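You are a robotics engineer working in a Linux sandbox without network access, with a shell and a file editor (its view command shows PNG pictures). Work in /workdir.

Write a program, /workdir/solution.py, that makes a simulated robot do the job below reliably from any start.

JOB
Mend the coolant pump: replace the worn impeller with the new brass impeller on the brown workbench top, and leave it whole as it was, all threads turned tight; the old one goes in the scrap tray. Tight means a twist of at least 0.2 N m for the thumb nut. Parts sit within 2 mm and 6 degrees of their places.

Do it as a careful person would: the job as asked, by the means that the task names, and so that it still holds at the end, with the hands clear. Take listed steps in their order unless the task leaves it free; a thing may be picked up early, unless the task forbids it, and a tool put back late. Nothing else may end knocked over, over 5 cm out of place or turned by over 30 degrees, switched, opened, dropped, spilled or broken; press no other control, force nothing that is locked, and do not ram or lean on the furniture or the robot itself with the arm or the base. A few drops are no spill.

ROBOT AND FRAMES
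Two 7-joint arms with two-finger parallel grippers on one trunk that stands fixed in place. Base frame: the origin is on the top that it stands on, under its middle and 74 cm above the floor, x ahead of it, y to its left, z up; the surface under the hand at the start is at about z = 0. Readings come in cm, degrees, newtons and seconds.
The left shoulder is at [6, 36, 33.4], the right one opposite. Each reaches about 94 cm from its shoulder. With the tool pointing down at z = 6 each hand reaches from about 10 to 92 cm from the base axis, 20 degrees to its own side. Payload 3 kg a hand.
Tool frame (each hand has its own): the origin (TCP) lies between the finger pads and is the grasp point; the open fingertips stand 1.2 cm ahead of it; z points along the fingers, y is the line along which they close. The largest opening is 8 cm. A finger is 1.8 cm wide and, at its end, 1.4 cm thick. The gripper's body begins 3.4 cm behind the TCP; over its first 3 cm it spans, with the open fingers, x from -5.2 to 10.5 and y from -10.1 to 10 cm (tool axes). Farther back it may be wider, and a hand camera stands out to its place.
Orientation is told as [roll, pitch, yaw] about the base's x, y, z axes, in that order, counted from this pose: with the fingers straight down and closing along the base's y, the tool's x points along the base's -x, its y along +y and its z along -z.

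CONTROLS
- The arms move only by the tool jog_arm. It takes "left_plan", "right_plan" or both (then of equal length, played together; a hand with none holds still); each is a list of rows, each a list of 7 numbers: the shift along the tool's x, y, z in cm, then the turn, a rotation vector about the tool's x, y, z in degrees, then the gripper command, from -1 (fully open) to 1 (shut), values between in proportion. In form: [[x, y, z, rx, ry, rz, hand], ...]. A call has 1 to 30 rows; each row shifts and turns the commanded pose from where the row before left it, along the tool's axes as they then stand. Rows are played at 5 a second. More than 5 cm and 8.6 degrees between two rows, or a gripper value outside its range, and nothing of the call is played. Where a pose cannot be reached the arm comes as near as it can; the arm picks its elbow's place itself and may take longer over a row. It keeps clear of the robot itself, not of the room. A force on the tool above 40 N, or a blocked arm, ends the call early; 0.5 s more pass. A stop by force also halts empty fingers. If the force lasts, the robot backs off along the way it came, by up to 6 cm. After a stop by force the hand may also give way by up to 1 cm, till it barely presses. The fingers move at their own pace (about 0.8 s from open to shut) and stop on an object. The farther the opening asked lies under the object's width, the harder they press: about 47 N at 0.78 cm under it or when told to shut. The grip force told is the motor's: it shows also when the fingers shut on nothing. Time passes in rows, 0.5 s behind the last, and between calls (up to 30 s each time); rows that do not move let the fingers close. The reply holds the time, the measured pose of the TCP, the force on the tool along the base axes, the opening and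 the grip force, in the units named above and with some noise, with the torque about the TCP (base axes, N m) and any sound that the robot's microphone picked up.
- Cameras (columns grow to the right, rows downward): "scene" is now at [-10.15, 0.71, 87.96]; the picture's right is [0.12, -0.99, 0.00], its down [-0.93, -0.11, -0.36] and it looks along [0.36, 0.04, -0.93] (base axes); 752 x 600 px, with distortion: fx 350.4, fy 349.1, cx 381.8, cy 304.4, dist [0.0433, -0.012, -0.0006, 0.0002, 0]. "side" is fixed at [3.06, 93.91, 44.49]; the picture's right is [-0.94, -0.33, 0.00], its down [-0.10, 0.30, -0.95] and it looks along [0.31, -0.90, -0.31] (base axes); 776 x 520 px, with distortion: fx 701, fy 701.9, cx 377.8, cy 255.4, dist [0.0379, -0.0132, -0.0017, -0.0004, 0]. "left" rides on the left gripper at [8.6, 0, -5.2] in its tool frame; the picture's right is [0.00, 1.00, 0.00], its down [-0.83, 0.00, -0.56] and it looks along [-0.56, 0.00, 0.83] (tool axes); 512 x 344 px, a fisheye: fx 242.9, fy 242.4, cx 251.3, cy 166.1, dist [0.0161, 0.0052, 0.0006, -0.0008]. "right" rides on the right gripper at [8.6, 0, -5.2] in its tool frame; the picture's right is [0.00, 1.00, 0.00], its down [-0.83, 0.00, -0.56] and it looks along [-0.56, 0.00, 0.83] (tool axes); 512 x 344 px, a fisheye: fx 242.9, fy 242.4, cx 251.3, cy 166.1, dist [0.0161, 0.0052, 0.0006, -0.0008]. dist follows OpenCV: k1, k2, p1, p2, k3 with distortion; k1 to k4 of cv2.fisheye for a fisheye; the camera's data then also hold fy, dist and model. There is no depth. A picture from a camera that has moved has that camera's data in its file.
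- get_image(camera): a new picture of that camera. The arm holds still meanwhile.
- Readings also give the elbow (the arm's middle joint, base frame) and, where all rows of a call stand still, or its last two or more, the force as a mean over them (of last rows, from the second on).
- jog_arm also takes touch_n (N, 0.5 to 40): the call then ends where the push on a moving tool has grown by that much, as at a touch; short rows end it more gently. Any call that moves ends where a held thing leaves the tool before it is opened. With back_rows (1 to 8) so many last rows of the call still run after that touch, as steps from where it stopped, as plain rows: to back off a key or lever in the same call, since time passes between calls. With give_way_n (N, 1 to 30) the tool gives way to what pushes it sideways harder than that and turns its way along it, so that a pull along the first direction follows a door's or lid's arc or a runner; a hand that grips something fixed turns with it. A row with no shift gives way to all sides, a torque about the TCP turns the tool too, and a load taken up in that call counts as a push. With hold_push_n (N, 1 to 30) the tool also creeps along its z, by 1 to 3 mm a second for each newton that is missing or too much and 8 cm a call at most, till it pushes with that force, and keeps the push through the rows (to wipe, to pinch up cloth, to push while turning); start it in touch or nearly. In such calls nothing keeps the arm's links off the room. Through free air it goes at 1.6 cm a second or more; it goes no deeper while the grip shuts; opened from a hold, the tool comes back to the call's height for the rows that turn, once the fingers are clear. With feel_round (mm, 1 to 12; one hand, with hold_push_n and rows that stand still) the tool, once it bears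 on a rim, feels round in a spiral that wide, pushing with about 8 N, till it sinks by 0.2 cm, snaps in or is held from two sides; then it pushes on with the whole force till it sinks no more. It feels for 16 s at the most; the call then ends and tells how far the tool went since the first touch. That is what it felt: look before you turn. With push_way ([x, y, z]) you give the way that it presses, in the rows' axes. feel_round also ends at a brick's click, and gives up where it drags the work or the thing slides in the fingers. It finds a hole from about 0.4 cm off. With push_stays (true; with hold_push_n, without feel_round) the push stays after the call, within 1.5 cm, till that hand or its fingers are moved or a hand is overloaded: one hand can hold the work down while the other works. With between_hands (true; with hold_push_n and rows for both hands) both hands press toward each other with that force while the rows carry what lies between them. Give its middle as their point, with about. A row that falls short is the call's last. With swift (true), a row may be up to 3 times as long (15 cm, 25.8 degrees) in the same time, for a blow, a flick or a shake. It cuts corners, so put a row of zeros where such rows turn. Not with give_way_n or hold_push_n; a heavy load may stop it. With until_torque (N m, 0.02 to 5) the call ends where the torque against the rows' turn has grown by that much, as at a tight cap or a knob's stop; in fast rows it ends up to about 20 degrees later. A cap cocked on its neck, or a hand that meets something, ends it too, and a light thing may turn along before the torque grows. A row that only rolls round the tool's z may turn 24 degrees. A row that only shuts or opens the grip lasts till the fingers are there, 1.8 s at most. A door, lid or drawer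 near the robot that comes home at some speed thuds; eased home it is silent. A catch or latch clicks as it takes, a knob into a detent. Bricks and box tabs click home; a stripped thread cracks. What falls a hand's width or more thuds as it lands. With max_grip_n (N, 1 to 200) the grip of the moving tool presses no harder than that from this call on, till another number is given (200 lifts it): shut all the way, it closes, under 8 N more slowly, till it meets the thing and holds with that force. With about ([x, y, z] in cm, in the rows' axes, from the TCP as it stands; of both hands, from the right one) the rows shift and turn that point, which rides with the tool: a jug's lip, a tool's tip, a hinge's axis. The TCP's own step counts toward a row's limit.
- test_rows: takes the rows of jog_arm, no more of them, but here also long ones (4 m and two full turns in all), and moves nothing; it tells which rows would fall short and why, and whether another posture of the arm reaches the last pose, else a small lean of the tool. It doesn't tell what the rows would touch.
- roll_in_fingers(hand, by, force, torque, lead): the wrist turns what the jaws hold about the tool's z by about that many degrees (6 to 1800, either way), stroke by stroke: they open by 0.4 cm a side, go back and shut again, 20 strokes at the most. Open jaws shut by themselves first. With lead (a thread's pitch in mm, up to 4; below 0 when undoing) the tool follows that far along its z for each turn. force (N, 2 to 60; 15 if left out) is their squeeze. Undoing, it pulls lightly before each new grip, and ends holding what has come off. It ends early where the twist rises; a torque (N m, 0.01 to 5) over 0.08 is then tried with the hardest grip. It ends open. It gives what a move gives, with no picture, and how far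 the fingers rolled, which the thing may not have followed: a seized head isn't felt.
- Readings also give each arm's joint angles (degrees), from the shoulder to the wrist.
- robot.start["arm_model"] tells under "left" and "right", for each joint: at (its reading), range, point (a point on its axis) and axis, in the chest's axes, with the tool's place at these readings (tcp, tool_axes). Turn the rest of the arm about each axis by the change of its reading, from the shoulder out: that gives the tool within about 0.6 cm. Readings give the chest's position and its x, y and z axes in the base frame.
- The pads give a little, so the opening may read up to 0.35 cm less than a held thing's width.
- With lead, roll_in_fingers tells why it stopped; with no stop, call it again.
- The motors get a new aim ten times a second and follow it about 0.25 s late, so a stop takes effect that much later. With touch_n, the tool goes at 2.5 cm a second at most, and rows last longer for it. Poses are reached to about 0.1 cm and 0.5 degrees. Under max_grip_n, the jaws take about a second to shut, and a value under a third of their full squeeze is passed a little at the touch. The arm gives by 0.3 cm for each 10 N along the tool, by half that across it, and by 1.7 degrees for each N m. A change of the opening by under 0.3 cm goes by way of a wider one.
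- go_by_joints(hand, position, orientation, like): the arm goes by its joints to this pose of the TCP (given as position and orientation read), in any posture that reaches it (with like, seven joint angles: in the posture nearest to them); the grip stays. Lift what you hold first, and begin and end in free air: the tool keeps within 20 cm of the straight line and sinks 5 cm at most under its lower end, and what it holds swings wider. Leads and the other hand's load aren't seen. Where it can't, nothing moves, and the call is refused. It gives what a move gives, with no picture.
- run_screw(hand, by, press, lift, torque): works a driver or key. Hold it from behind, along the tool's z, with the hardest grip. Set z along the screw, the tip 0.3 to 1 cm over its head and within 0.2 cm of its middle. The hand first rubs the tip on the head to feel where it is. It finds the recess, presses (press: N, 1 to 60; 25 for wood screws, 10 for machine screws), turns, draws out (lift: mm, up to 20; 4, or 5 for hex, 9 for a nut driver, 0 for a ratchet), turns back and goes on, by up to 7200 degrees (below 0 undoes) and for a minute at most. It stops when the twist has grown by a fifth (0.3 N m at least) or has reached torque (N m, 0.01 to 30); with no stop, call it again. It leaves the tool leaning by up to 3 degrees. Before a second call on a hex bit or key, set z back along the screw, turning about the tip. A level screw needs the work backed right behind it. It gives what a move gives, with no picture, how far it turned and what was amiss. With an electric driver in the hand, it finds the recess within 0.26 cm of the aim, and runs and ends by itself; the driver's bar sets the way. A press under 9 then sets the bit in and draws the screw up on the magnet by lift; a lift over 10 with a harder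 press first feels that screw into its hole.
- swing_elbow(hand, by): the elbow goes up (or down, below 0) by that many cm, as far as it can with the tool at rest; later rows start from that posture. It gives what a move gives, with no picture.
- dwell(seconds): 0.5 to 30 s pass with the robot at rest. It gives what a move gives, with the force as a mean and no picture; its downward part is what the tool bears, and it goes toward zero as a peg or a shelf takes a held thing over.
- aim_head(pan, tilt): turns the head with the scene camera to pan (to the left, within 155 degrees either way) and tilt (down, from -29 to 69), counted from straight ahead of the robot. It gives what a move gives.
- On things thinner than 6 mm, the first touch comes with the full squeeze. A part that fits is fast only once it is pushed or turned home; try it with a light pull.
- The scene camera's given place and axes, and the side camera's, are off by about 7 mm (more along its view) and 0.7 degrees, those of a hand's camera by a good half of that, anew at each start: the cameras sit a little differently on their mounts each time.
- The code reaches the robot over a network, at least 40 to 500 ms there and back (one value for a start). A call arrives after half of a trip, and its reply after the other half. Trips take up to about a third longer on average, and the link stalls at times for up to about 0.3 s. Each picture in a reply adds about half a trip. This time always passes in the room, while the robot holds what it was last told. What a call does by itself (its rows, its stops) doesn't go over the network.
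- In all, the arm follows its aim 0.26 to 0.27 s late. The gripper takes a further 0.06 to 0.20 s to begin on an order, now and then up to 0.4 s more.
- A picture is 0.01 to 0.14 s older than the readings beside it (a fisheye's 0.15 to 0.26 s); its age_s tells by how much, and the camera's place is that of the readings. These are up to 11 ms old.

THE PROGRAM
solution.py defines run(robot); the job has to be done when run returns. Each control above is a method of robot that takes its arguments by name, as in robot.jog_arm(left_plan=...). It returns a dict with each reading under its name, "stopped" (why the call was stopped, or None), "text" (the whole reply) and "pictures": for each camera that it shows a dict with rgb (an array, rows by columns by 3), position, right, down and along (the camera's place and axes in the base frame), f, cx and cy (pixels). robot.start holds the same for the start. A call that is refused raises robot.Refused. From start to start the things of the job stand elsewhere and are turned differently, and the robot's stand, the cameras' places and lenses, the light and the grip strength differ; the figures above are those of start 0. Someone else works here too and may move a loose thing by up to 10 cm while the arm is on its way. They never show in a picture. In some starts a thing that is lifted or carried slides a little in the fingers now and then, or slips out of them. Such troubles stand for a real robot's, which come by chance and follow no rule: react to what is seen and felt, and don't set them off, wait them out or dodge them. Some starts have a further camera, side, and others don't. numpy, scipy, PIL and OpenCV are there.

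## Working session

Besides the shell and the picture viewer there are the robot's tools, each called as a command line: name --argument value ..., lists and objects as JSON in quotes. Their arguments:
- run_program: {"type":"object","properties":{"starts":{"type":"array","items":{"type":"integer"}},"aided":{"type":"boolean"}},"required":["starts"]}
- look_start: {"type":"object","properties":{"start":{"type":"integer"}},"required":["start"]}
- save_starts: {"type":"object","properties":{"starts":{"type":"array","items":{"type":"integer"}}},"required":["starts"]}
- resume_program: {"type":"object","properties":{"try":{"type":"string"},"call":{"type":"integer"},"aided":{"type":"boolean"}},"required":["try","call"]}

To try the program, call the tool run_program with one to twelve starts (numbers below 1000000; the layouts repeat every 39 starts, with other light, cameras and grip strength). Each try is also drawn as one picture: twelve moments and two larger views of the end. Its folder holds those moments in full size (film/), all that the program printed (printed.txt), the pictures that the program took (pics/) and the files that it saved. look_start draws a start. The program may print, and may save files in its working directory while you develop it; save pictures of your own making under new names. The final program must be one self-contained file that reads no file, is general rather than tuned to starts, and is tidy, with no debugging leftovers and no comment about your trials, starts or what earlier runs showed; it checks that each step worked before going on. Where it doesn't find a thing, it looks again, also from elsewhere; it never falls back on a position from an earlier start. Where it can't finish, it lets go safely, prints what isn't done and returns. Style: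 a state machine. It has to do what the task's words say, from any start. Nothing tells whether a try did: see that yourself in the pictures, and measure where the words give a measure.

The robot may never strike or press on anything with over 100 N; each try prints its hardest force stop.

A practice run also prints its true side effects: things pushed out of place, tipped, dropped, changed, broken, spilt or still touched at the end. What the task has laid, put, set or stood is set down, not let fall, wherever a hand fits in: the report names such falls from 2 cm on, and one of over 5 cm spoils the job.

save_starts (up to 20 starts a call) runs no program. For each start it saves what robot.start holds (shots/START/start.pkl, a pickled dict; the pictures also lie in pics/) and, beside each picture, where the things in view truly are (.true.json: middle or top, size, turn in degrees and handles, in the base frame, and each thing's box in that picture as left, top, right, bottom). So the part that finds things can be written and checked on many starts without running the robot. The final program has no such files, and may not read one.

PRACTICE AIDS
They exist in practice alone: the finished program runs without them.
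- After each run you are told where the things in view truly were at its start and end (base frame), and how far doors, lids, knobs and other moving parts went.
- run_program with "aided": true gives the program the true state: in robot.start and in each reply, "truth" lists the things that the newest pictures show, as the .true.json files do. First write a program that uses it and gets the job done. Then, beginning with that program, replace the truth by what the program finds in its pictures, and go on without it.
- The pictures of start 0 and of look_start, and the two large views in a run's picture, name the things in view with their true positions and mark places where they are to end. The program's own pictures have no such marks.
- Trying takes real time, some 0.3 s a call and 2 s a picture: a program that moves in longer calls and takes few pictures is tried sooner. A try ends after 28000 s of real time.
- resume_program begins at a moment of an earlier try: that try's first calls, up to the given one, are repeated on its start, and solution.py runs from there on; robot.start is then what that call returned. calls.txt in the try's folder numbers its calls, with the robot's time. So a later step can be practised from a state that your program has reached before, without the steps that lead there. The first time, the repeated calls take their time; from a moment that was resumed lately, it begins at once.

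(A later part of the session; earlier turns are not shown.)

```bash
cd /workdir; for s in 11 0; do echo "#### $s"; grep "==\|PRINT\|SIGHT\|TAKE\|DROP" runs/032_start$s/log.txt | cut -c1-150 | awk '/^SIGHT/{if($3>0.3)print;next}{print}' | sed 's/np.float64//' | head -48; done; awk '/== HAND_OVER chamber call 292/,/== STAND_UP/' runs/032_start5/log.txt | cut -c1-170; awk '/^SIGHT 244/,/^SIGHT 271/' runs/032_start4/log.txt | cut -c1-190 | head -24
```

```text
#### 11
== SURVEY None call 0 t 0 cpu 0
== MEASURE None call 7 t 12.8 cpu 1
== MAP None call 24 t 33.9 cpu 1
== UNSCREW thumb nut call 38 t 53.3 cpu 2
== PARK thumb nut call 66 t 135.2 cpu 2
DROP thumb nut 3 21 [ 7.65 24.84]
PRINT park: injected
== SEARCH thumb nut call 74 t 148.4 cpu 2
SIGHT 86 0.52 [ 27.34 -21.17   7.83] 0 lug 0 true ([27.5, -20.2, 8.7], 0, -90.0, 'err', (1.31))
SIGHT 86 0.33 [ 27.29 -19.27   9.67] 0 lug 0 true ([27.5, -20.2, 8.7], 0, -90.0, 'err', (1.36))
SIGHT 117 0.72 [32.73 13.51  0.68] 180 lug 180 true ([32.8, 13.4, 0.8], 180, 85.0, 'err', (0.17))
SIGHT 129 1.16 [32.81 13.43  0.77] 180 lug 180 true ([32.8, 13.4, 0.8], 180, 85.0, 'err', (0.04))
== RETRIEVE thumb nut call 129 t 255.0 cpu 32
TAKE left [ 32.73  13.42   1.4  -74.7   -0.1   -0.1 ] [-0.02  0.    0.63] [0. 0. 1.] 2.56
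== HAND_OVER thumb nut call 137 t 277.1 cpu 33
TAKE right [42.06 -1.63 45.06 -0.   44.8  89.8 ] [0.02 0.   1.  ] [ 0. -0. -1.] 2.59
== STAND_UP thumb nut call 155 t 319.1 cpu 33
== SEARCH thumb nut call 161 t 333.7 cpu 34
SIGHT 180 0.71 [19.55  7.81  0.77] 0 lug 0 true ([19.5, 7.7, 0.8], 0, -145.0, 'err', (0.12))
SIGHT 192 1.02 [19.55  7.72  0.93] 0 lug 0 true ([19.5, 7.7, 0.8], 0, -145.0, 'err', (0.14))
== UNSCREW thumb nut call 192 t 397.1 cpu 48
== PARK thumb nut call 219 t 478.1 cpu 48
DROP thumb nut 2 13 [14.74 18.97]
PRINT park: injected
== SEARCH thumb nut call 229 t 499.0 cpu 48
SIGHT 241 0.32 [45.97 -7.29  1.27] 90 lug -80 true ([45.9, -7.3, 1.3], 90, 101.0, 'err', (0.08))
SIGHT 259 0.4 [45.81 -7.37  1.27] 90 lug -80 true ([45.9, -7.3, 1.3], 90, 101.0, 'err', (0.12))
SIGHT 271 0.31 [45.81 -7.37  1.27] 90 lug -80 true ([45.9, -7.3, 1.3], 90, 101.0, 'err', (0.12))
PRINT search: the thumb nut is not to be seen
== SEARCH thumb nut call 339 t 745.3 cpu 136
SIGHT 369 0.33 [45.81 -7.36  1.27] 90 lug -80 true ([45.9, -7.3, 1.3], 90, 101.0, 'err', (0.11))
SIGHT 393 0.32 [ 33.11 -14.01   2.2 ] 130 lug 72 true ([45.9, -7.3, 1.3], 90, 101.0, 'err', (14.47))
PRINT search: the thumb nut is not to be seen
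== SEARCH thumb nut call 461 t 973.2 cpu 224
SIGHT 503 0.32 [ 33.11 -14.01   2.2 ] 130 lug 180 true ([45.9, -7.3, 1.3], 90, 101.0, 'err', (14.47))
PRINT search: the thumb nut is not to be seen
== SEARCH thumb nut call 561 t 1198.7 cpu 307
SIGHT 573 0.33 [46.13 -7.2   1.18] 60 lug 0 true ([45.9, -7.3, 1.3], 90, 101.0, 'err', (0.28))
SIGHT 603 0.31 [ 33.2  -14.01   2.2 ] 130 lug 180 true ([45.9, -7.3, 1.3], 90, 101.0, 'err', (14.39))
PRINT search: the thumb nut is not to be seen
== SEARCH thumb nut call 683 t 1423.6 cpu 393
#### 0
== SURVEY None call 0 t 0 cpu 0
== MEASURE None call 7 t 12.4 cpu 1
== MAP None call 26 t 36.4 cpu 1
== UNSCREW thumb nut call 44 t 65.2 cpu 2
== PARK thumb nut call 73 t 149.7 cpu 2
DROP thumb nut 1 9 [-12.52 -10.  ]
PRINT park: injected
== SEARCH thumb nut call 83 t 173.3 cpu 2
SIGHT 141 0.45 [22.55 24.93 10.  ] 150 lug 18 true ([22.5, 25.2, 8.7], 0, -90.0, 'err', (1.33))
SIGHT 141 0.55 [22.66 25.32  7.42] 0 lug 0 true ([22.5, 25.2, 8.7], 0, -90.0, 'err', (1.3))
SIGHT 165 0.5 [22.62 25.08 10.  ] 180 lug 66 true ([22.5, 25.2, 8.7], 0, -90.0, 'err', (1.31))
SIGHT 165 0.43 [22.23 25.18  7.42] 0 lug 63 true ([22.5, 25.2, 8.7], 0, -90.0, 'err', (1.31))
SIGHT 178 0.31 [22.7  25.08 10.  ] 180 lug 51 true ([22.5, 25.2, 8.7], 0, -90.0, 'err', (1.32))
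PRINT search: the thumb nut is not to be seen
== SEARCH thumb nut call 258 t 436.9 cpu 93
SIGHT 270 0.34 [22.4  24.68 10.08] 180 lug 180 true ([22.5, 25.2, 8.7], 0, -90.0, 'err', (1.48))
SIGHT 270 0.46 [22.88 25.71  7.58] 20 lug 0 true ([22.5, 25.2, 8.7], 0, -90.0, 'err', (1.29))
SIGHT 300 0.54 [22.7 25.2 10. ] 180 lug 66 true ([22.5, 25.2, 8.7], 0, -90.0, 'err', (1.32))
SIGHT 300 0.53 [21.95 24.73  7.58] 10 lug 66 true ([22.5, 25.2, 8.7], 0, -90.0, 'err', (1.33))
SIGHT 313 0.32 [22.62 25.04 10.  ] 180 lug 54 true ([22.5, 25.2, 8.7], 0, -90.0, 'err', (1.32))
SIGHT 325 0.52 [22.7  25.08 10.  ] 140 lug 63 true ([22.5, 25.2, 8.7], 0, -90.0, 'err', (1.32))
SIGHT 325 0.45 [22.23 25.18  7.42] 0 lug 63 true ([22.5, 25.2, 8.7], 0, -90.0, 'err', (1.31))
SIGHT 338 0.38 [22.62 25.   10.  ] 180 lug 54 true ([22.5, 25.2, 8.7], 0, -90.0, 'err', (1.32))
SIGHT 367 0.46 [22.46 24.93 10.  ] 150 lug 20 true ([22.5, 25.2, 8.7], 0, -90.0, 'err', (1.33))
SIGHT 367 0.53 [22.83 25.9   7.67] 40 lug 0 true ([22.5, 25.2, 8.7], 0, -90.0, 'err', (1.29))
SIGHT 470 1.19 [21.83 25.11  5.25] 180 lug 180 true ([22.5, 25.2, 8.7], 0, -90.0, 'err', (3.51))
SIGHT 470 0.89 [20.89 25.39  2.17] 150 lug -180 true ([22.5, 25.2, 8.7], 0, -90.0, 'err', (6.73))
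SIGHT 470 1.08 [22.79 25.02 10.  ] 180 lug 180 true ([22.5, 25.2, 8.7], 0, -90.0, 'err', (1.35))
SIGHT 470 0.84 [13.04 29.02  3.61] 180 lug 180 true ([11.7, 29.6, 0.8], 180, 119.0, 'err', (3.17))
SIGHT 470 0.93 [21.17 25.09  1.18] 160 lug 180 true ([22.5, 25.2, 8.7], 0, -90.0, 'err', (7.63))
== RETRIEVE thumb nut call 495 t 824.5 cpu 202
TAKE right [ 22.56  25.02  10.26 104.7    0.     0.1 ] [0.03 0.   0.26] [ 0. -0.  1.] 2.56
PRINT retrieve: the part has left the fingers
== SEARCH thumb nut call 503 t 852.5 cpu 203
SIGHT 521 0.51 [22.68 25.11 10.  ] 180 lug 63 true ([22.5, 25.2, 8.7], 0, -93.0, 'err', (1.32))
SIGHT 521 0.58 [22.3  24.91  7.33] 0 lug 57 true ([22.5, 25.2, 8.7], 0, -93.0, 'err', (1.41))
SIGHT 552 0.53 [22.78 25.2  10.  ] 180 lug 66 true ([22.5, 25.2, 8.7], 0, -93.0, 'err', (1.33))
SIGHT 552 0.57 [21.95 24.73  7.58] 10 lug 66 true ([22.5, 25.2, 8.7], 0, -93.0, 'err', (1.33))
SIGHT 594 0.48 [22.55 24.93 10.  ] 150 lug 14 true ([22.5, 25.2, 8.7], 0, -93.0, 'err', (1.33))
SIGHT 594 0.57 [22.66 25.4   7.42] 10 lug 0 true ([22.5, 25.2, 8.7], 0, -93.0, 'err', (1.31))
SIGHT 618 0.5 [22.7  25.08 10.  ] 140 lug 63 true ([22.5, 25.2, 8.7], 0, -93.0, 'err', (1.32))
SIGHT 618 0.49 [22.23 25.18  7.42] 0 lug 63 true ([22.5, 25.2, 8.7], 0, -93.0, 'err', (1.31))
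SIGHT 631 0.36 [22.7  25.08 10.  ] 180 lug 54 true ([22.5, 25.2, 8.7], 0, -93.0, 'err', (1.32))
SIGHT 710 1.21 [21.83 25.11  5.34] 180 lug 180 true ([22.5, 25.2, 8.7], 0, -93.0, 'err', (3.43))
SIGHT 710 0.93 [20.89 25.39  2.17] 150 lug -180 true ([22.5, 25.2, 8.7], 0, -93.0, 'err', (6.73))
SIGHT 710 1.06 [23.12 24.94 11.58] 180 lug 180 true ([22.5, 25.2, 8.7], 0, -93.0, 'err', (2.96))
SIGHT 710 0.78 [13.04 29.02  3.53] 180 lug 180 true ([11.7, 29.6, 0.8], 180, 119.0, 'err', (3.1))
SIGHT 710 0.95 [21.17 25.01  1.27] 150 lug 180 true ([22.5, 25.2, 8.7], 0, -93.0, 'err', (7.55))
== HAND_OVER chamber call 292 t 604.6 cpu 61
  293 test 4 None
  294 t609.6 jog_20  [24.53, -11.47, 41.98] [0.0, -0.1, -98.9] F [0.7, -0.5, -1.1] Tz 0.01 gap 5.79 44.1 el [35, 33, 49]  
  295 t612.4 go_b0  [8.13, -71.92, 45.0] [0.0, 0.2, -86.8] F [0.3, 0.3, 0.7] Tz 0.04 gap 8.0 0.0 el [4, -24, 64]  
  296 t614.7 go_b0  [36.14, -55.75, 45.0] [0.0, 0.0, -33.3] F [0.3, -0.2, 0.5] Tz -0.07 gap 8.0 0.0 el [-4, -28, 64]  
PRINT hand_over: it found no way there; nothing moved
== HAND_OVER chamber call 296 t 614.7 cpu 61
  297 t619.3 go_b0  [24.33, -11.37, 45.01] [0.0, -0.2, -68.5] F [0.0, 0.1, 0.1] Tz -0.02 gap 5.79 44.0 el [6, 34, 66]  
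  298 t624.1 go_b0  [41.99, -0.01, 45.0] [89.8, 44.8, 179.6] F [0.9, 0.3, -0.7] Tz 0.0 gap 5.79 43.2 el [3, 37, 66]  
  299 t626.6 go_b0  [39.83, -23.65, 44.97] [0.0, -0.1, 20.2] F [-0.5, -0.3, 0.1] Tz -0.01 gap 8.0 0.0 el [-5, -40, 64]  
  300 t629.7 go_b0  [41.95, -13.29, 44.99] [89.7, 45.1, -0.1] F [0.5, -0.7, 0.2] Tz 0.0 gap 8.0 0.1 el [-1, -38, 65]  
  301 t630.7 jog_1  [41.94, -13.27, 44.98] [89.6, 45.0, -0.2] F [-0.03, -0.13, 0.24] Tz -0.02 gap 8.0 0.1 el [-1, -38, 65]  
  302 t631.7 jog_1  [42.0, -0.01, 45.0] [89.7, 44.9, 179.5] F [-0.3, 0.26, -1.07] Tz -0.01 gap 5.79 43.3 el [3, 37, 66]  
  303 t633.4 jog_5  [41.96, -5.67, 44.97] [89.6, 45.0, -0.1] F [-1.0, 0.2, 0.2] Tz -0.01 gap 8.0 0.0 el [1, -37, 66]  
  304 t637.2 jog_15 touch=4 [41.93, -1.39, 44.97] [89.5, 45.1, -0.2] F [-0.1, 0.2, 0.1] Tz -0.03 gap 8.0 0.0 el [2, -36, 66]  
  305 t638.9 jog_1 max_g=60 [41.93, -1.42, 44.97] [90.1, 45.1, 0.3] F [0.11, -0.19, 0.28] Tz 0.05 gap 5.9 43.6 el [2, -36, 66]  
  306 t640.1 jog_1  [41.98, 0.0, 44.98] [90.3, 44.9, -179.8] F [-0.06, 0.19, -0.27] Tz -0.02 gap 7.36 0.0 el [3, 37, 66]  
TAKE right [41.93 -1.42 44.97  0.3  45.1  90.1 ] [-0.02  0.    0.65] [ 0.01 -0.01 -1.  ] 5.9
  307 t642.8 jog_10  [41.89, 9.96, 44.94] [90.3, 44.9, -179.7] F [-1.1, 0.1, -0.8] Tz 0.01 gap 7.36 0.1 el [0, 39, 66]  
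  308 t646.1 go_b0  [39.88, 23.72, 45.0] [0.0, 0.1, -19.9] F [-0.2, 0.7, 0.1] Tz -0.02 gap 7.36 0.1 el [-5, 40, 64]  
  309 t647.1 go_b0  [39.87, 23.71, 45.02] [-0.1, 0.0, -20.0] F [0.9, 0.2, 0.9] Tz 0.01 gap 7.36 0.1 el [-5, 40, 64]  
  310 t650.5 go_b0  [23.99, 6.01, 44.97] [0.0, 0.0, 66.9] F [-0.2, 1.6, 0.0] Tz 0.01 gap 5.85 40.2 el [5, -38, 66]  
== STAND_UP chamber call 310 t 650.5 cpu 61
SIGHT 244 0.22 [ 28.59 -16.2    1.81] 180 lug 162 true ([22.5, 0.3, 1.3], 0, -55.0, 'err', np.float64(17.6))
SIGHT 244 0.22 [ 27.39 -14.54   4.54] 180 lug 165 true ([22.5, 0.3, 1.3], 0, -55.0, 'err', np.float64(15.95))
SIGHT 244 0.79 [22.56  0.4   1.24] 0 lug 123 true ([22.5, 0.3, 1.3], 0, -55.0, 'err', np.float64(0.13))
SIGHT 244 0.2 [ 28.7  -16.15   1.42] 180 lug 159 true ([22.5, 0.3, 1.3], 0, -55.0, 'err', np.float64(17.58))
SIGHT 244 0.06 [ 29.19 -13.23   7.54] 160 lug 157 true ([22.5, 0.3, 1.3], 0, -55.0, 'err', np.float64(16.33))
  245 test 9 None
  246 t493.0 jog_30  [22.86, 0.12, 30.01] [-0.2, 0.3, 122.0] F [0.7, -0.4, 0.3] Tz 0.06 gap 7.12 0.2 el [22, 47, 60]  hardest press of base, trunk or arm so far: 51 N stops so far: 2
  247 t495.3 jog_11  [22.67, 0.33, 29.9] [-0.5, 0.3, 106.4] F [-0.6, 0.7, -0.5] Tz -0.01 gap 7.12 0.0 el [22, 48, 59] STOP stopped in row 4 (left hand): the arm wa the left forearm leant on 
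  248 test 4 None
  249 t499.8 jog_15  [44.02, -30.94, 29.93] [-0.2, -0.1, -170.7] F [-1.0, 0.4, 0.0] Tz -0.01 gap 7.12 0.0 el [17, 9, 47]  hardest press of base, trunk or arm so far: 58 N stops so far: 3
  250 t500.6 jog_1  [44.0, -30.95, 29.94] [-0.2, -0.1, -170.3] F [-0.05, -0.15, -0.33] Tz -0.04 gap 7.12 0.0 el [17, 9, 47]  hardest press of base, trunk or arm so far: 58 N stops so far: 3
  251 image left
  252 test 3 None
  253 t504.1 jog_14  [44.11, -30.93, 30.08] [-0.1, -0.2, -90.6] F [-0.3, 1.2, 1.0] Tz -0.01 gap 7.12 0.0 el [16, 8, 47]  hardest press of base, trunk or arm so far: 58 N stops so far: 3
  254 t504.8 jog_1  [44.12, -30.93, 30.1] [-0.1, -0.2, -90.7] F [0.17, -0.29, 0.16] Tz 0.02 gap 7.12 0.0 el [16, 8, 47]  hardest press of base, trunk or arm so far: 58 N stops so far: 3
  255 image left
  256 test 4 None
  257 t508.6 jog_15  [44.1, -30.94, 29.98] [0.0, -0.3, -10.1] F [-0.6, 0.2, 0.2] Tz 0.03 gap 7.12 0.1 el [16, 8, 46]  hardest press of base, trunk or arm so far: 58 N stops so far: 3
  258 t509.3 jog_1  [44.11, -30.93, 29.98] [0.0, -0.3, -10.1] F [0.4, -0.04, 0.12] Tz -0.01 gap 7.12 0.1 el [16, 8, 46]  hardest press of base, trunk or arm so far: 58 N stops so far: 3
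  259 image left
SIGHT 259 0.2 [ 34.   -20.37   2.1 ] 140 lug 18 true ([22.5, 0.3, 1.3], 0, -55.0, 'err', np.float64(23.67))
SIGHT 259 0.25 [ 34.   -21.33   5.08] 90 lug 90 true ([22.5, 0.3, 1.3], 0, -55.0, 'err', np.float64(24.78))
SIGHT 259 0.17 [ 35.6  -22.04   7.54] 90 lug 90 true ([22.5, 0.3, 1.3], 0, -55.0, 'err', np.float64(26.63))
SIGHT 259 -0.07 [ 75.93 -19.98   2.79] 40 lug 42 true ([22.5, 0.3, 1.3], 0, -55.0, 'err', np.float64(57.17))
```

```bash
cd /workdir; wc -l src/*.py; ls runs | tail -20; cat dev/build.py
```

```text
  507 src/a_vision.py
   94 src/b_bench.py
  265 src/c_arm.py
  810 src/d_job.py
  159 src/z_dev.py
 1835 total
027_start7
028_start5
029_start11
029_start12
029_start13
029_start17
029_start19
029_start2
029_start20
029_start22
029_start6
029_start7
030_start17
031_start21
031_start29
031_start4
032_start0
032_start11
032_start4
032_start5
import sys,glob
args=sys.argv[1:]; dev=bool(args) and args[0]=='dev'
out=''
for f in sorted(glob.glob('/workdir/src/*.py')):
    if 'z_dev' in f and not dev: continue
    out+=open(f).read().split('#---\n',1)[-1]
for a in args[1:]:
    if '/' in a: out=out.replace('RESUME = None',f'RESUME = "/workdir/runs/{a}.pkl"')
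    else: out=out.replace('MODE = None',f'MODE = "{a}"')
compile(out,'solution.py','exec'); open('/workdir/solution.py','w').write(out); print(len(out.split('\n')),'lines')
```

```bash
cd /workdir; cat src/d_job.py | sed -n 1,520p
```

```text
from c_arm import *
#---


# The job

class Place(Enum):
    PUMP = auto()
    HAND = auto()
    BENCH = auto()
    TRAY = auto()
    LOST = auto()


class State(Enum):
    SURVEY = auto()         # find the pump, and choose the arm that works on it
    MEASURE = auto()        # measure the pump with the hand's camera
    MAP = auto()            # find the new impeller, the tray and free room
    CHOOSE = auto()         # decide on the next step from where the parts are
    UNSCREW = auto()
    INSPECT = auto()        # tell whether an uncovered impeller is the worn one
    LIFT_OFF = auto()
    PARK = auto()
    SCRAP = auto()
    PICK = auto()
    FIT = auto()
    RUN_DOWN = auto()
    TIGHTEN = auto()
    SEARCH = auto()         # look for a part that has fallen or isn't where it was
    RETRIEVE = auto()       # take it up as it lies
    HAND_OVER = auto()      # turn it over by giving it to the other hand
    STAND_UP = auto()       # set it down as upright as can be
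    FINISH = auto()
    GIVE_UP = auto()
    DONE = auto()


@dataclass(eq=False)
class Part:
    kind: Kind
    seat: np.ndarray = None     # the TCP's pose while it is held in its place on the pump
    place: Place = Place.PUMP
    xy: np.ndarray = None       # where it was last seen or put
    yaw: float = 0.0            # the yaw that grips it there as it has to be held
    spot: tuple = None          # where it is to be parked
    lie: np.ndarray = None      # once it was lost: its middle, its axis and the line through its lugs
    hold: np.ndarray = None     # the same in the axes of the hand that holds it
    inspected: bool = False
    regrip: bool = False        # it has to be set down and taken anew before it is fitted
    misses: int = 0             # tries to pick it up since it was last held
    yaws: list = None           # of a nut: the range in which the hand can turn it
    turns: float = 0.0          # of a nut: how far it stands above tight

    @property
    def site(self):
        """Where it stands, the height of its foot, and its yaw."""
        on_pump = self.place is Place.PUMP
        return (self.seat[:2], self.seat[2] - self.kind.grip, self.seat[3]) if on_pump else (self.xy, 0.0, self.yaw)

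    def under(self, pose):
        """How it lies if it is gripped as usual in an upright pose."""
        return np.array([pose[:3] - [0, 0, self.kind.perch], [0, 0, 1], at_height(heading(pose[3]), 0)])

    def resting(self, xy, floor, yaw, lean=0.0):
        """The pose in which it rests on a floor at xy while it is held."""
        middle, axis, _ = out_of_tool(upright((0, 0), 0, yaw, lean), self.hold)
        return upright(xy - middle[:2], floor + self.kind.depth(axis[2]) - middle[2], yaw, lean)

    def passes(self, hold):
        """Whether it is upside down in a hold, with room for the other hand's fingers."""
        return hold[1, 2] > 0.94 and (self.kind is not COVER or abs(hold[2, 0]) < 0.8)


def detour(rise):
    """How much remains to be done for a part that is set down with its axis rising by that share."""
    tilt = np.degrees(np.arccos(np.clip(rise, -1, 1)))
    return np.minimum(tilt / 40, 1.8 + (180 - tilt) / 60)


class Job:
    def __init__(self, robot):
        self.robot = robot
        self.arm, self.other = Arm(robot, 'left'), Arm(robot, 'right')
        self.worker = self.helper = self.scrapper = None
        self.pump = self.pump_yaw = self.port = self.bench = self.tray = None
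        self.stack, self.nuts = [], []
        self.part = self.worn = self.new = None
        self.refused = []
        self.tight = False
        self.troubles, self.visits = [], Counter()

    def run(self):
        state = State.SURVEY
        while state is not State.DONE:
            state = self.step(state)

    def step(self, state):
        """Do one state and tell the next. A state that keeps failing or coming back ends the job."""
        key = state, self.part
        self.visits[key] += state is not State.CHOOSE
        if state is not State.GIVE_UP and (self.visits[key] > 12 or self.troubles.count(key) > 4 or len(self.troubles) > 25):
            return State.GIVE_UP
        try:
            return getattr(self, state.name.lower())()
        except (Trouble, self.robot.Refused) as trouble:
            print(f'{state.name.lower()}: {trouble}')
            self.troubles.append(key)
            if isinstance(trouble, Lost) and self.held:
                self.part.place, self.part.xy = Place.LOST, (self.part.xy + self.arm.pose[:2]) / 2
            if state is State.GIVE_UP:
                return State.DONE
            return State.CHOOSE if self.bench else state

    @property
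    def parts(self):
        return list(dict.fromkeys(part for part in self.stack + self.nuts + [self.worn, self.new] if part))

    @property
    def held(self):
        return self.part is not None and self.part.place is Place.HAND

    def standing(self):
        """The parts whose places are known, but for the one that is being worked on."""
        return [part for part in self.parts if part.place is Place.PUMP or part.place is Place.TRAY] + self.lying()

    def lying(self):
        """The parts on the bench, but for the one that is being worked on."""
        return [part for part in self.parts if part.place is Place.BENCH and part is not self.part and part.xy is not None]

    def scene(self, pan):
        """A picture of the head's camera; once the pump is measured, its plate corrects the camera's place."""
        self.robot.aim_head(pan=pan, tilt=65)
        view = View(self.robot.get_image(camera='scene')['pictures']['scene'])
        if self.stack:
            grid = Grid(self.pump, 17, 0.25)
            outer, plate, inner = (1.0 * in_box(grid.offsets(13), self.pump_yaw, PLATE, extra) for extra in (1, 0, -1))
            edge = grid.match(view.shows('bench', grid.xy, 0.4), outer - 2 * plate + inner)
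            view.origin[:2] -= grid.best(edge * grid.within(self.pump, 4))[0] - self.pump
        return view

    def tries(self, state):
        return self.troubles.count((state, self.part))

    def use(self, arm):
        """Let an arm take over from the other."""
        if arm is not self.arm:
            self.arm.swing_round(self.arm.rest)
            self.arm, self.other = arm, self.arm
            arm.swing_round(arm.hub)

    # Getting to know the bench

    def survey(self):
        tries = self.tries(State.SURVEY)
        for arm in (self.arm, self.other):
            arm.move(arm.home + [0, 0, 3 * tries, 0, 0, 0])
        self.pump = spot_pump(self.scene((0, -30, 30)[tries % 3]), Grid((30, 0), 60, 0.5))
        if self.pump is None:
            raise Trouble('the pump is not to be seen')
        self.other, self.arm = sorted((self.arm, self.other), key=lambda arm: length(self.pump - arm.base))
        arm, other = self.worker, self.helper = self.arm, self.other
        arm.hub = self.pump - 6 * heading(arm.azimuth(self.pump))
        self.scrapper = arm
        other.rest = other.base + 52 * heading(-140 * other.sign)
        other.swing_round(other.rest)
        return State.MEASURE

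    def measure(self):
        arm, tries = self.arm, self.tries(State.MEASURE)
        arm.swing_to(arm.hub)
        views = [arm.look_from(self.pump, 27 + tries, arm.easy_yaw(self.pump) + 25 * arm.sign * tries)]
        found = nut_pair(views[0], self.pump)
        if found is None:
            raise Trouble('the thumb nuts are not to be seen')
        xy, yaw = found[0], arm.easy_yaw(found[0]) + wrap(found[1] - arm.easy_yaw(found[0]), 180)
        for turn, ahead, aside in ((-50, 0, 5), (0, 2, -6), (70, -2, 5)):
            turn, aside = yaw + arm.sign * turn, arm.sign * aside
            views.append(arm.look_from(xy + ahead * heading(turn) + aside * heading(turn + 90), 17 + tries, turn))
        self.pump, self.pump_yaw, mount, agreement = adjust(views, xy, yaw)
        if agreement < 0.5:
            raise Trouble('the views of the pump do not agree')
        arm.mount = mount
        sides = self.pump + PORT * heading(self.pump_yaw + np.array([-90, 90]))
        self.port = max(sides, key=lambda side: sum(view.shows('brass', Grid(side, 1, 0.1).xy, 1.3).sum() for view in views))
        askew = self.pump_yaw + 35 * arm.sign       # lets the hand's body pass between the studs
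        self.stack = [Part(kind, upright(self.pump, foot + kind.grip, self.pump_yaw if kind is COVER else askew), xy=self.pump)
                      for kind, foot in STACK]
        studs = self.pump + STUD * heading(self.pump_yaw + np.array([0, 180]))
        self.nuts = [Part(NUT, upright(xy, NUT_SEAT + NUT.grip, askew), xy=xy) for xy in studs]
        self.new = Part(IMPELLER, place=Place.BENCH)
        return State.MAP

    def overview(self, tries=0):
        """Take the hand out of the head's view, and look at the bench; each try looks from elsewhere."""
        arm = self.arm
        pan, way = ((0, 1.0), (-20, 0.5), (20, 0.0))[tries % 3]
        xy = arm.hub + way * (arm.home[:2] - arm.hub)
        arm.swing_to(xy)
        view = self.scene(float(bearing(self.pump)) / 2 + pan)
        arm.swing_to(arm.hub)
        return view

    def draw_map(self, view):
        loose = [(part.kind, part.xy) for part in self.parts if part.place is Place.BENCH]
        self.bench = Bench(view, self.pump, self.pump_yaw, self.tray, loose)
        xy = self.free_places(shared=True)
        room = self.bench.grid.gap(self.bench.tall, [(0, 0, 0)], xy)
        self.helper.hub = xy[np.argmax(np.minimum(room, 14) + 0.3 * np.minimum(length(xy - self.helper.base), 42))]
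        for part in self.parts:
            part.spot = None

    def open_way(self, xy):
        """Whether the hand gets from the pump to a place without rising over something."""
        return self.bench.grid.gap(self.bench.unknown, [(0, 0, 4)], np.linspace(self.pump + 0 * xy, xy, 15)).min(0) > 0

    def free_places(self, shared):
        """Places round the pump that are easy to get to, for the worker or for both arms."""
        xy = Grid(self.pump.round(), 40, 1.5).xy.reshape(-1, 2)
        xy = xy[self.worker.spans(xy) & (xy[:, 0] > 9) & self.open_way(xy)]
        return xy[self.helper.spans(xy) & (length(xy - self.worker.rest) > 22)] if shared else xy

    def find_tray(self):
        """Look round from over the hub for the scrap tray."""
        arm = self.arm
        for turn in (-30, 45, -120, 120):
            view = arm.look_from(arm.hub, LOOKOUT, arm.easy_yaw(arm.hub) + turn * arm.sign)
            tray = spot_tray(view, Grid(self.pump, 50, 0.4))
            if tray:
                return tray
        raise Trouble('the scrap tray is not to be seen')

    def map(self):
        view = self.overview(self.tries(State.MAP))
        self.tray = self.find_tray()
        grid = Grid(self.pump, 55, 0.5)
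        allowed = grid.within(self.pump, 42) & ~in_box(grid.xy - self.pump, self.pump_yaw, PLATE)
        for xy in spot_parts(view, grid, IMPELLER, allowed):
            if self.look_for(self.new, xy, LOOKOUT, 6):
                self.draw_map(view)
                return State.CHOOSE
        raise Trouble('the new impeller is not to be seen')

    def look_for(self, part, near, z, reach, yaw=None):
        """Look from above near for a part on the bench, and note its place and turn."""
        arm = self.arm
        view = arm.look_from(near, z, arm.safe_yaw(near) if yaw is None else yaw)
        taken = [other.xy for other in self.lying()]
        xy = locate(view, part.kind, near, reach, taken=taken)
        if xy is None or in_box(xy - self.pump, self.pump_yaw, PLATE):
            return False
        if part.kind is COVER:
            xy, yaw = lug_line(view, xy, 0.0)
            part.yaw += wrap(yaw - part.yaw, 180)
        elif part.kind is IMPELLER:
            yaw = bore_yaw(view, xy, 0.0) + self.stack[0].seat[3] - self.pump_yaw
            part.yaw += wrap(yaw - part.yaw, 60)
        part.xy = xy - arm.squint @ arm.level_axes
        return True

    # Deciding

    def choose(self):
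        if self.part and self.part.place is Place.LOST:
            return State.SEARCH
        if self.tight and self.worn.place is Place.TRAY:
            return State.FINISH
        if not self.held:
            self.use(self.picker)
        if self.worn is None:
            at_hand = [part for place in (Place.PUMP, Place.HAND) for part in self.stack + self.nuts if part.place is place]
            return self.bring(at_hand[-1], State.PARK)
        waits = self.worn.place is Place.BENCH and self.picker is not self.scrapper
        if self.worn.place is not Place.TRAY and not waits:
            return self.bring(self.worn, State.SCRAP if self.arm is self.scrapper else State.PARK)
        for self.part in self.stack + self.nuts:
            if self.part.place is not Place.PUMP:
                return self.bring(self.part, State.FIT)
            if self.part.turns > 1:
                return State.RUN_DOWN
        self.part = None
        return State.TIGHTEN

    @property
    def picker(self):
        """The arm that takes up the next part. One that only brings the worn impeller to the tray comes last."""
        return self.scrapper if self.tight else self.worker

    def bring(self, part, goal):
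        """The next state on a part's way to the state that puts it away."""
        self.part = part
        if part.place is Place.BENCH:
            return State.PICK
        if part.place is Place.HAND and part.regrip and goal is not State.SCRAP:
            return State.HAND_OVER if part.passes(part.hold) else State.STAND_UP
        if part.place is Place.HAND:
            return goal
        if part.kind is IMPELLER and not part.inspected:
            return State.INSPECT
        return State.UNSCREW if part.kind is NUT else State.LIFT_OFF

    # Taking apart

    def take(self, lie):
        """Note that the hand holds the part; the fingers have drawn it to their middle."""
        part = self.part
        part.place, part.hold, part.misses = Place.HAND, into_tool(self.arm.pose, lie), 0
        part.hold[0, 1] = 0.0

    def surround(self, goal, opening, top):
        """From above a goal, bring the open fingers round a part that reaches up to top."""
        arm = self.arm
        arm.open(opening)
        arm.approach(goal, top + 1.6 - goal[2])
        if arm.lower(goal, 0.3) and arm.pose[2] > goal[2] + 0.25:
            raise Trouble(f'the fingers do not get round the {self.part.kind.name}')
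        if arm.pose[2] < goal[2] - 0.08:
            arm.rise(goal[2] - arm.pose[2])

    def grasp(self, goal):
        """Grip an upright part as usual, with the TCP at goal."""
        kind = self.part.kind
        self.arm.travel(goal)
        self.surround(goal, kind.opening, goal[2] - kind.grip + kind.height)
        self.arm.close(kind.width)
        self.take(self.part.under(goal))

    def come_to(self, nut):
        """Bring the open fingers round a nut on its stud."""
        arm, xy = self.arm, nut.seat[:2]
        yaws = [np.clip(arm.pose[3], *nut.yaws)] if nut.yaws else arm.safe_yaw(xy) + np.array([0, -30, 30, -60, 60])
        goal = arm.travel(*(upright(xy, nut.seat[2] + PITCH * nut.turns, yaw) for yaw in yaws))
        nut.yaws = nut.yaws or arm.yaw_range(goal[2])
        arm.open(NUT_PLAY)
        arm.approach(goal, 1.5)
        if arm.lower(goal, 0.3):
            raise Trouble('the fingers do not get round the thumb nut')

    def stroke(self, nut, degrees, force, step=23.0, torque=None):
        """Take a new hold of a nut and turn it, below 0 to do it up. Whether it withstood the torque, and the turn."""
        arm = self.arm
        back = nut.yaws[0 if degrees > 0 else 1] - arm.pose[3]
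        rise = nut.seat[2] + PITCH * nut.turns - arm.pose[2]
        arm.grip = arm.grip_for(NUT_PLAY)
        arm.close(NUT.width, force, before=[arm.row()] + arm.turns(back, rise=rise))
        start = arm.pose[3]
        degrees = np.clip(degrees, nut.yaws[0] - start, nut.yaws[1] - start)
        stopped = arm.jog(arm.turns(degrees, step, PITCH * degrees / 360), **({'until_torque': torque} if torque else {}))
        nut.turns = max(0.0, nut.turns + (arm.pose[3] - start) / 360)
        return stopped, abs(arm.pose[3] - start)

    def unscrew(self):
        arm, nut = self.arm, self.part
        self.come_to(nut)
        while nut.turns < 10:
            self.stroke(nut, 360, 25)
            if nut.turns > 5.8:
                arm.jog([arm.row(rise=0.35)] + [arm.row()] * 3)
                if arm.reading('mean force')[2] > -3.5:
                    self.take(nut.under(arm.pose))
                    nut.turns = 0.0
                    arm.jog([arm.row()], max_grip_n=FIRM)
                    arm.rise(1.2)
                    return State.CHOOSE
                arm.jog([arm.row(rise=-0.35)])
        nut.turns = 5.0
        raise Trouble('the thumb nut does not come off')

    def inspect(self):
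        part, arm = self.part, self.arm
        view = arm.look_from(self.pump + 4 * heading(part.seat[3]), CARRY, part.seat[3])
        foot = part.seat[2] - IMPELLER.grip
        disc = self.pump + np.linspace(1.1, 2.2, 12)[:, None, None] * heading(np.arange(0, 360, 5))
        part.inspected = True
        if view.shows('brass', disc, foot + 0.5).mean() < 0.45:
            part.kind, self.worn = WORN, part
            self.new.seat, self.new.inspected = part.seat, True
            self.stack[self.stack.index(part)] = self.new
        elif part is self.stack[0]:
            part.inspected = False
            raise Trouble('neither impeller looks worn')
        return State.CHOOSE

    def lift_off(self):
        self.grasp(self.part.seat)
        self.arm.rise(max(2.0, (STUD_TOP if self.part.kind is COVER else SHAFT_TOP) + 2.2 - self.part.seat[2]))
        return State.CHOOSE

    def open_to(self, xy, yaws, arm=None):
        """Whether the hand may try a place with these yaws."""
        allowed = (arm or self.arm).winds_to(xy, yaws)
        for place, yaw in self.refused:
            allowed &= (length(xy - place) > 3) | (abs(wrap(yaws - yaw)) > 25)
        return allowed

    def plan_spots(self):
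        """Find a spot for the held part that leaves room for all that may follow."""
        arm = self.arm
        waiting = [part for part in self.stack + self.nuts if part.place is Place.PUMP and self.worn is None]
        parts = sorted(set(waiting + [self.part]), key=lambda part: (-part.kind.height, self.parts.index(part)))
        xy = Grid(self.pump.round(), 36, 1.0).xy.reshape(-1, 2)
        xy = xy[arm.spans(xy) & (xy[:, 0] > 9) & (length(xy - self.pump) < 30)]
        yaws = self.pump_yaw + np.arange(-180, 181, 15)
        allowed = self.open_to(xy[:, None], yaws)
        shared = allowed & self.helper.spans(xy)[:, None]
        lowest = self.worn or self.stack[0]
        lying = [(part.kind, part.xy, self.grip_yaws(part)[0][0]) for part in self.lying()]
        for parts in (parts, [self.part]):
            wishes = [(part.kind, shared if part is lowest else allowed) for part in parts]
            spots = self.bench.arrange(wishes, xy, yaws, lying)
            if spots:
                for part, spot in zip(parts, spots):
                    part.spot = spot
                return
        raise Trouble('there is no room on the bench')

    def set_down(self, goal, give=0.8):
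        """Lower the held part to goal, or by give further if it doesn't rest yet, and let go."""
        arm, part = self.arm, self.part
        if arm.lower(goal + [0, 0, 1.0, 0, 0, 0], 0.5):
            self.refused.append((goal[:2], goal[3]))
            raise Trouble(f'the {part.kind.name} does not come to rest where it should')
        arm.lower(goal - [0, 0, give, 0, 0, 0], 0.2)
        part.xy, part.yaw = out_of_tool(arm.pose, part.hold)[0, :2], arm.pose[3]
        arm.open(arm.reading('finger_gap') + 1.4)
        part.place, part.regrip = Place.LOST, False     # until it is seen

    def park(self):
        arm, part = self.arm, self.part
        if self.troubles[-1:] == [(State.PARK, part)]:
            self.draw_map(self.overview())
        for _ in range(12):
            if part.spot is None:
                self.plan_spots()
            goal = arm.reach_first([part.resting(part.spot[0], 0.0, part.spot[1])])
            if goal is not None:
                break
            self.refused.append(part.spot)
            part.spot = None
        else:
            raise Trouble('no free spot is in reach')
        self.set_down(goal)
        put = part.xy
        if self.look_for(part, put, CARRY, 1.0, part.yaw) and length(part.xy - put) < 0.6:
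            part.place = Place.BENCH
            arm.squint += 0.5 * arm.level_axes @ (part.xy - put)
        return State.CHOOSE

    def tray_poses(self):
        """Poses that stand the worn impeller in the tray: first upright ones, then such that lean to reach it."""
        arm, (middle, tray_yaw) = self.arm, self.tray
        distance, sides = length(middle - arm.base), heading(tray_yaw + np.array([0, 90]))
        nearer = (np.clip(distance, REACH[0] + 3, REACH[1] - 3) - distance) * heading(arm.azimuth(middle))
        away = -heading(bearing(arm.obstacle(middle)))
        play = np.maximum(np.array(TRAY) - 3.0 - arm.reading('finger_gap') / 2, 0)
        places = [middle + np.clip(sides @ shift, -play, play) @ sides for shift in (nearer, nearer / 3 + away)]
        yaws = arm.safe_yaw(middle) + np.array(sorted(range(-330, 331, 30), key=abs))
        return [self.worn.resting(xy, TRAY_FLOOR, yaw, lean)
                for lean in (0, 8, -8, 16, -16, 24) for xy in places for yaw in yaws[self.open_to(xy, yaws)]
                if arm.suits(xy, yaw, lean) and self.bench.grid.gap(self.bench.fixed, HAND, xy + 0.1 * lean * heading(yaw), yaw) > 0.3]

    def scrap(self):
        arm = self.arm
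        leave_it = arm is self.worker and self.helper.spans(self.tray[0]) and not arm.spans(self.tray[0])
        goal = None if leave_it else arm.reach_first(self.tray_poses())
        if goal is None:
            if arm is self.helper:
                raise Trouble('neither arm reaches the scrap tray')
            self.scrapper = self.helper
            return State.CHOOSE
        expected = self.tray[0]
        self.tray = spot_tray(arm.look(), Grid(expected, 22, 0.25)) or self.find_tray()
        if length(self.tray[0] - expected) > 1.0 or length(arm.pose[:2] - goal[:2]) > 1.5:
            raise Trouble('the scrap tray is not where it was')
        self.set_down(goal)
        arm.travel(goal)
        if locate(arm.look(), WORN, self.worn.xy, 2.0, TRAY_FLOOR) is not None:
            self.worn.place = Place.TRAY
        return State.CHOOSE

    # Putting together

    def solid(self, but):
        """Where the bench is taken up by anything but one part."""
        return np.any([self.bench.blocked] + [self.bench.grid.paint(body(part.kind), part.xy, part.yaw)
                                              for part in self.lying() if part is not but], 0)

    def grip_yaws(self, part):
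        """The yaws at which a part on the bench can be gripped, the best first, and whether the hand has room there."""
        grid, yaws = self.bench.grid, part.yaw + part.kind.period * np.arange(-12, 13)
        yaws = yaws[self.picker.winds_to(part.xy, yaws)]
        room = np.minimum(grid.gap(self.bench.tall, HAND, part.xy, yaws), grid.gap(self.solid(part), fingers(part.kind), part.xy, yaws))
        order = np.argsort(0.001 * abs(yaws - part.yaw) - np.minimum(room, 0.7))
        return yaws[order], room[order] > -0.5

    def pick(self):
        arm, part, expected = self.arm, self.part, self.part.xy
        part.place = Place.LOST     # until it is seen
        part.misses += 1
        yaws, roomy = self.grip_yaws(part)
        yaw = next((yaw for yaw in yaws[roomy][:8] if arm.route(upright(part.xy, part.kind.grip, yaw))), None)
        if yaw is None:
            raise Trouble(f'the {part.kind.name} cannot be gripped as usual')
        if not self.look_for(part, expected, CARRY, 3, yaw):
            raise Trouble(f'the {part.kind.name} is not where it was')
        if arm is self.helper and not arm.squint.any() and length(part.xy - expected) < 1.5:
            arm.squint, part.xy = arm.level_axes @ (part.xy - expected), expected
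        turn = wrap(part.yaw - yaw, part.kind.period)
        if length(part.xy - expected) > 1.5 or abs(turn) > 10:
            return State.PICK
        self.grasp(upright(part.xy, part.kind.grip, yaw + turn))
        return State.CHOOSE

    def fit(self):
        arm, part, kind = self.arm, self.part, self.part.kind
        seat = part.seat.copy()
        if kind is NUT:
            seat[2:4] = THREAD_TOP + NUT.grip, np.clip(arm.pose[3], *part.yaws)
        seat[:3] += part.under(seat)[0] - out_of_tool(seat, part.hold)[0]
        entry = {NUT: STUD_TOP, COVER: STUD_TOP, IMPELLER: SHAFT_TOP}.get(kind, seat[2] - kind.grip + 1.8)
        arm.travel(seat)
```

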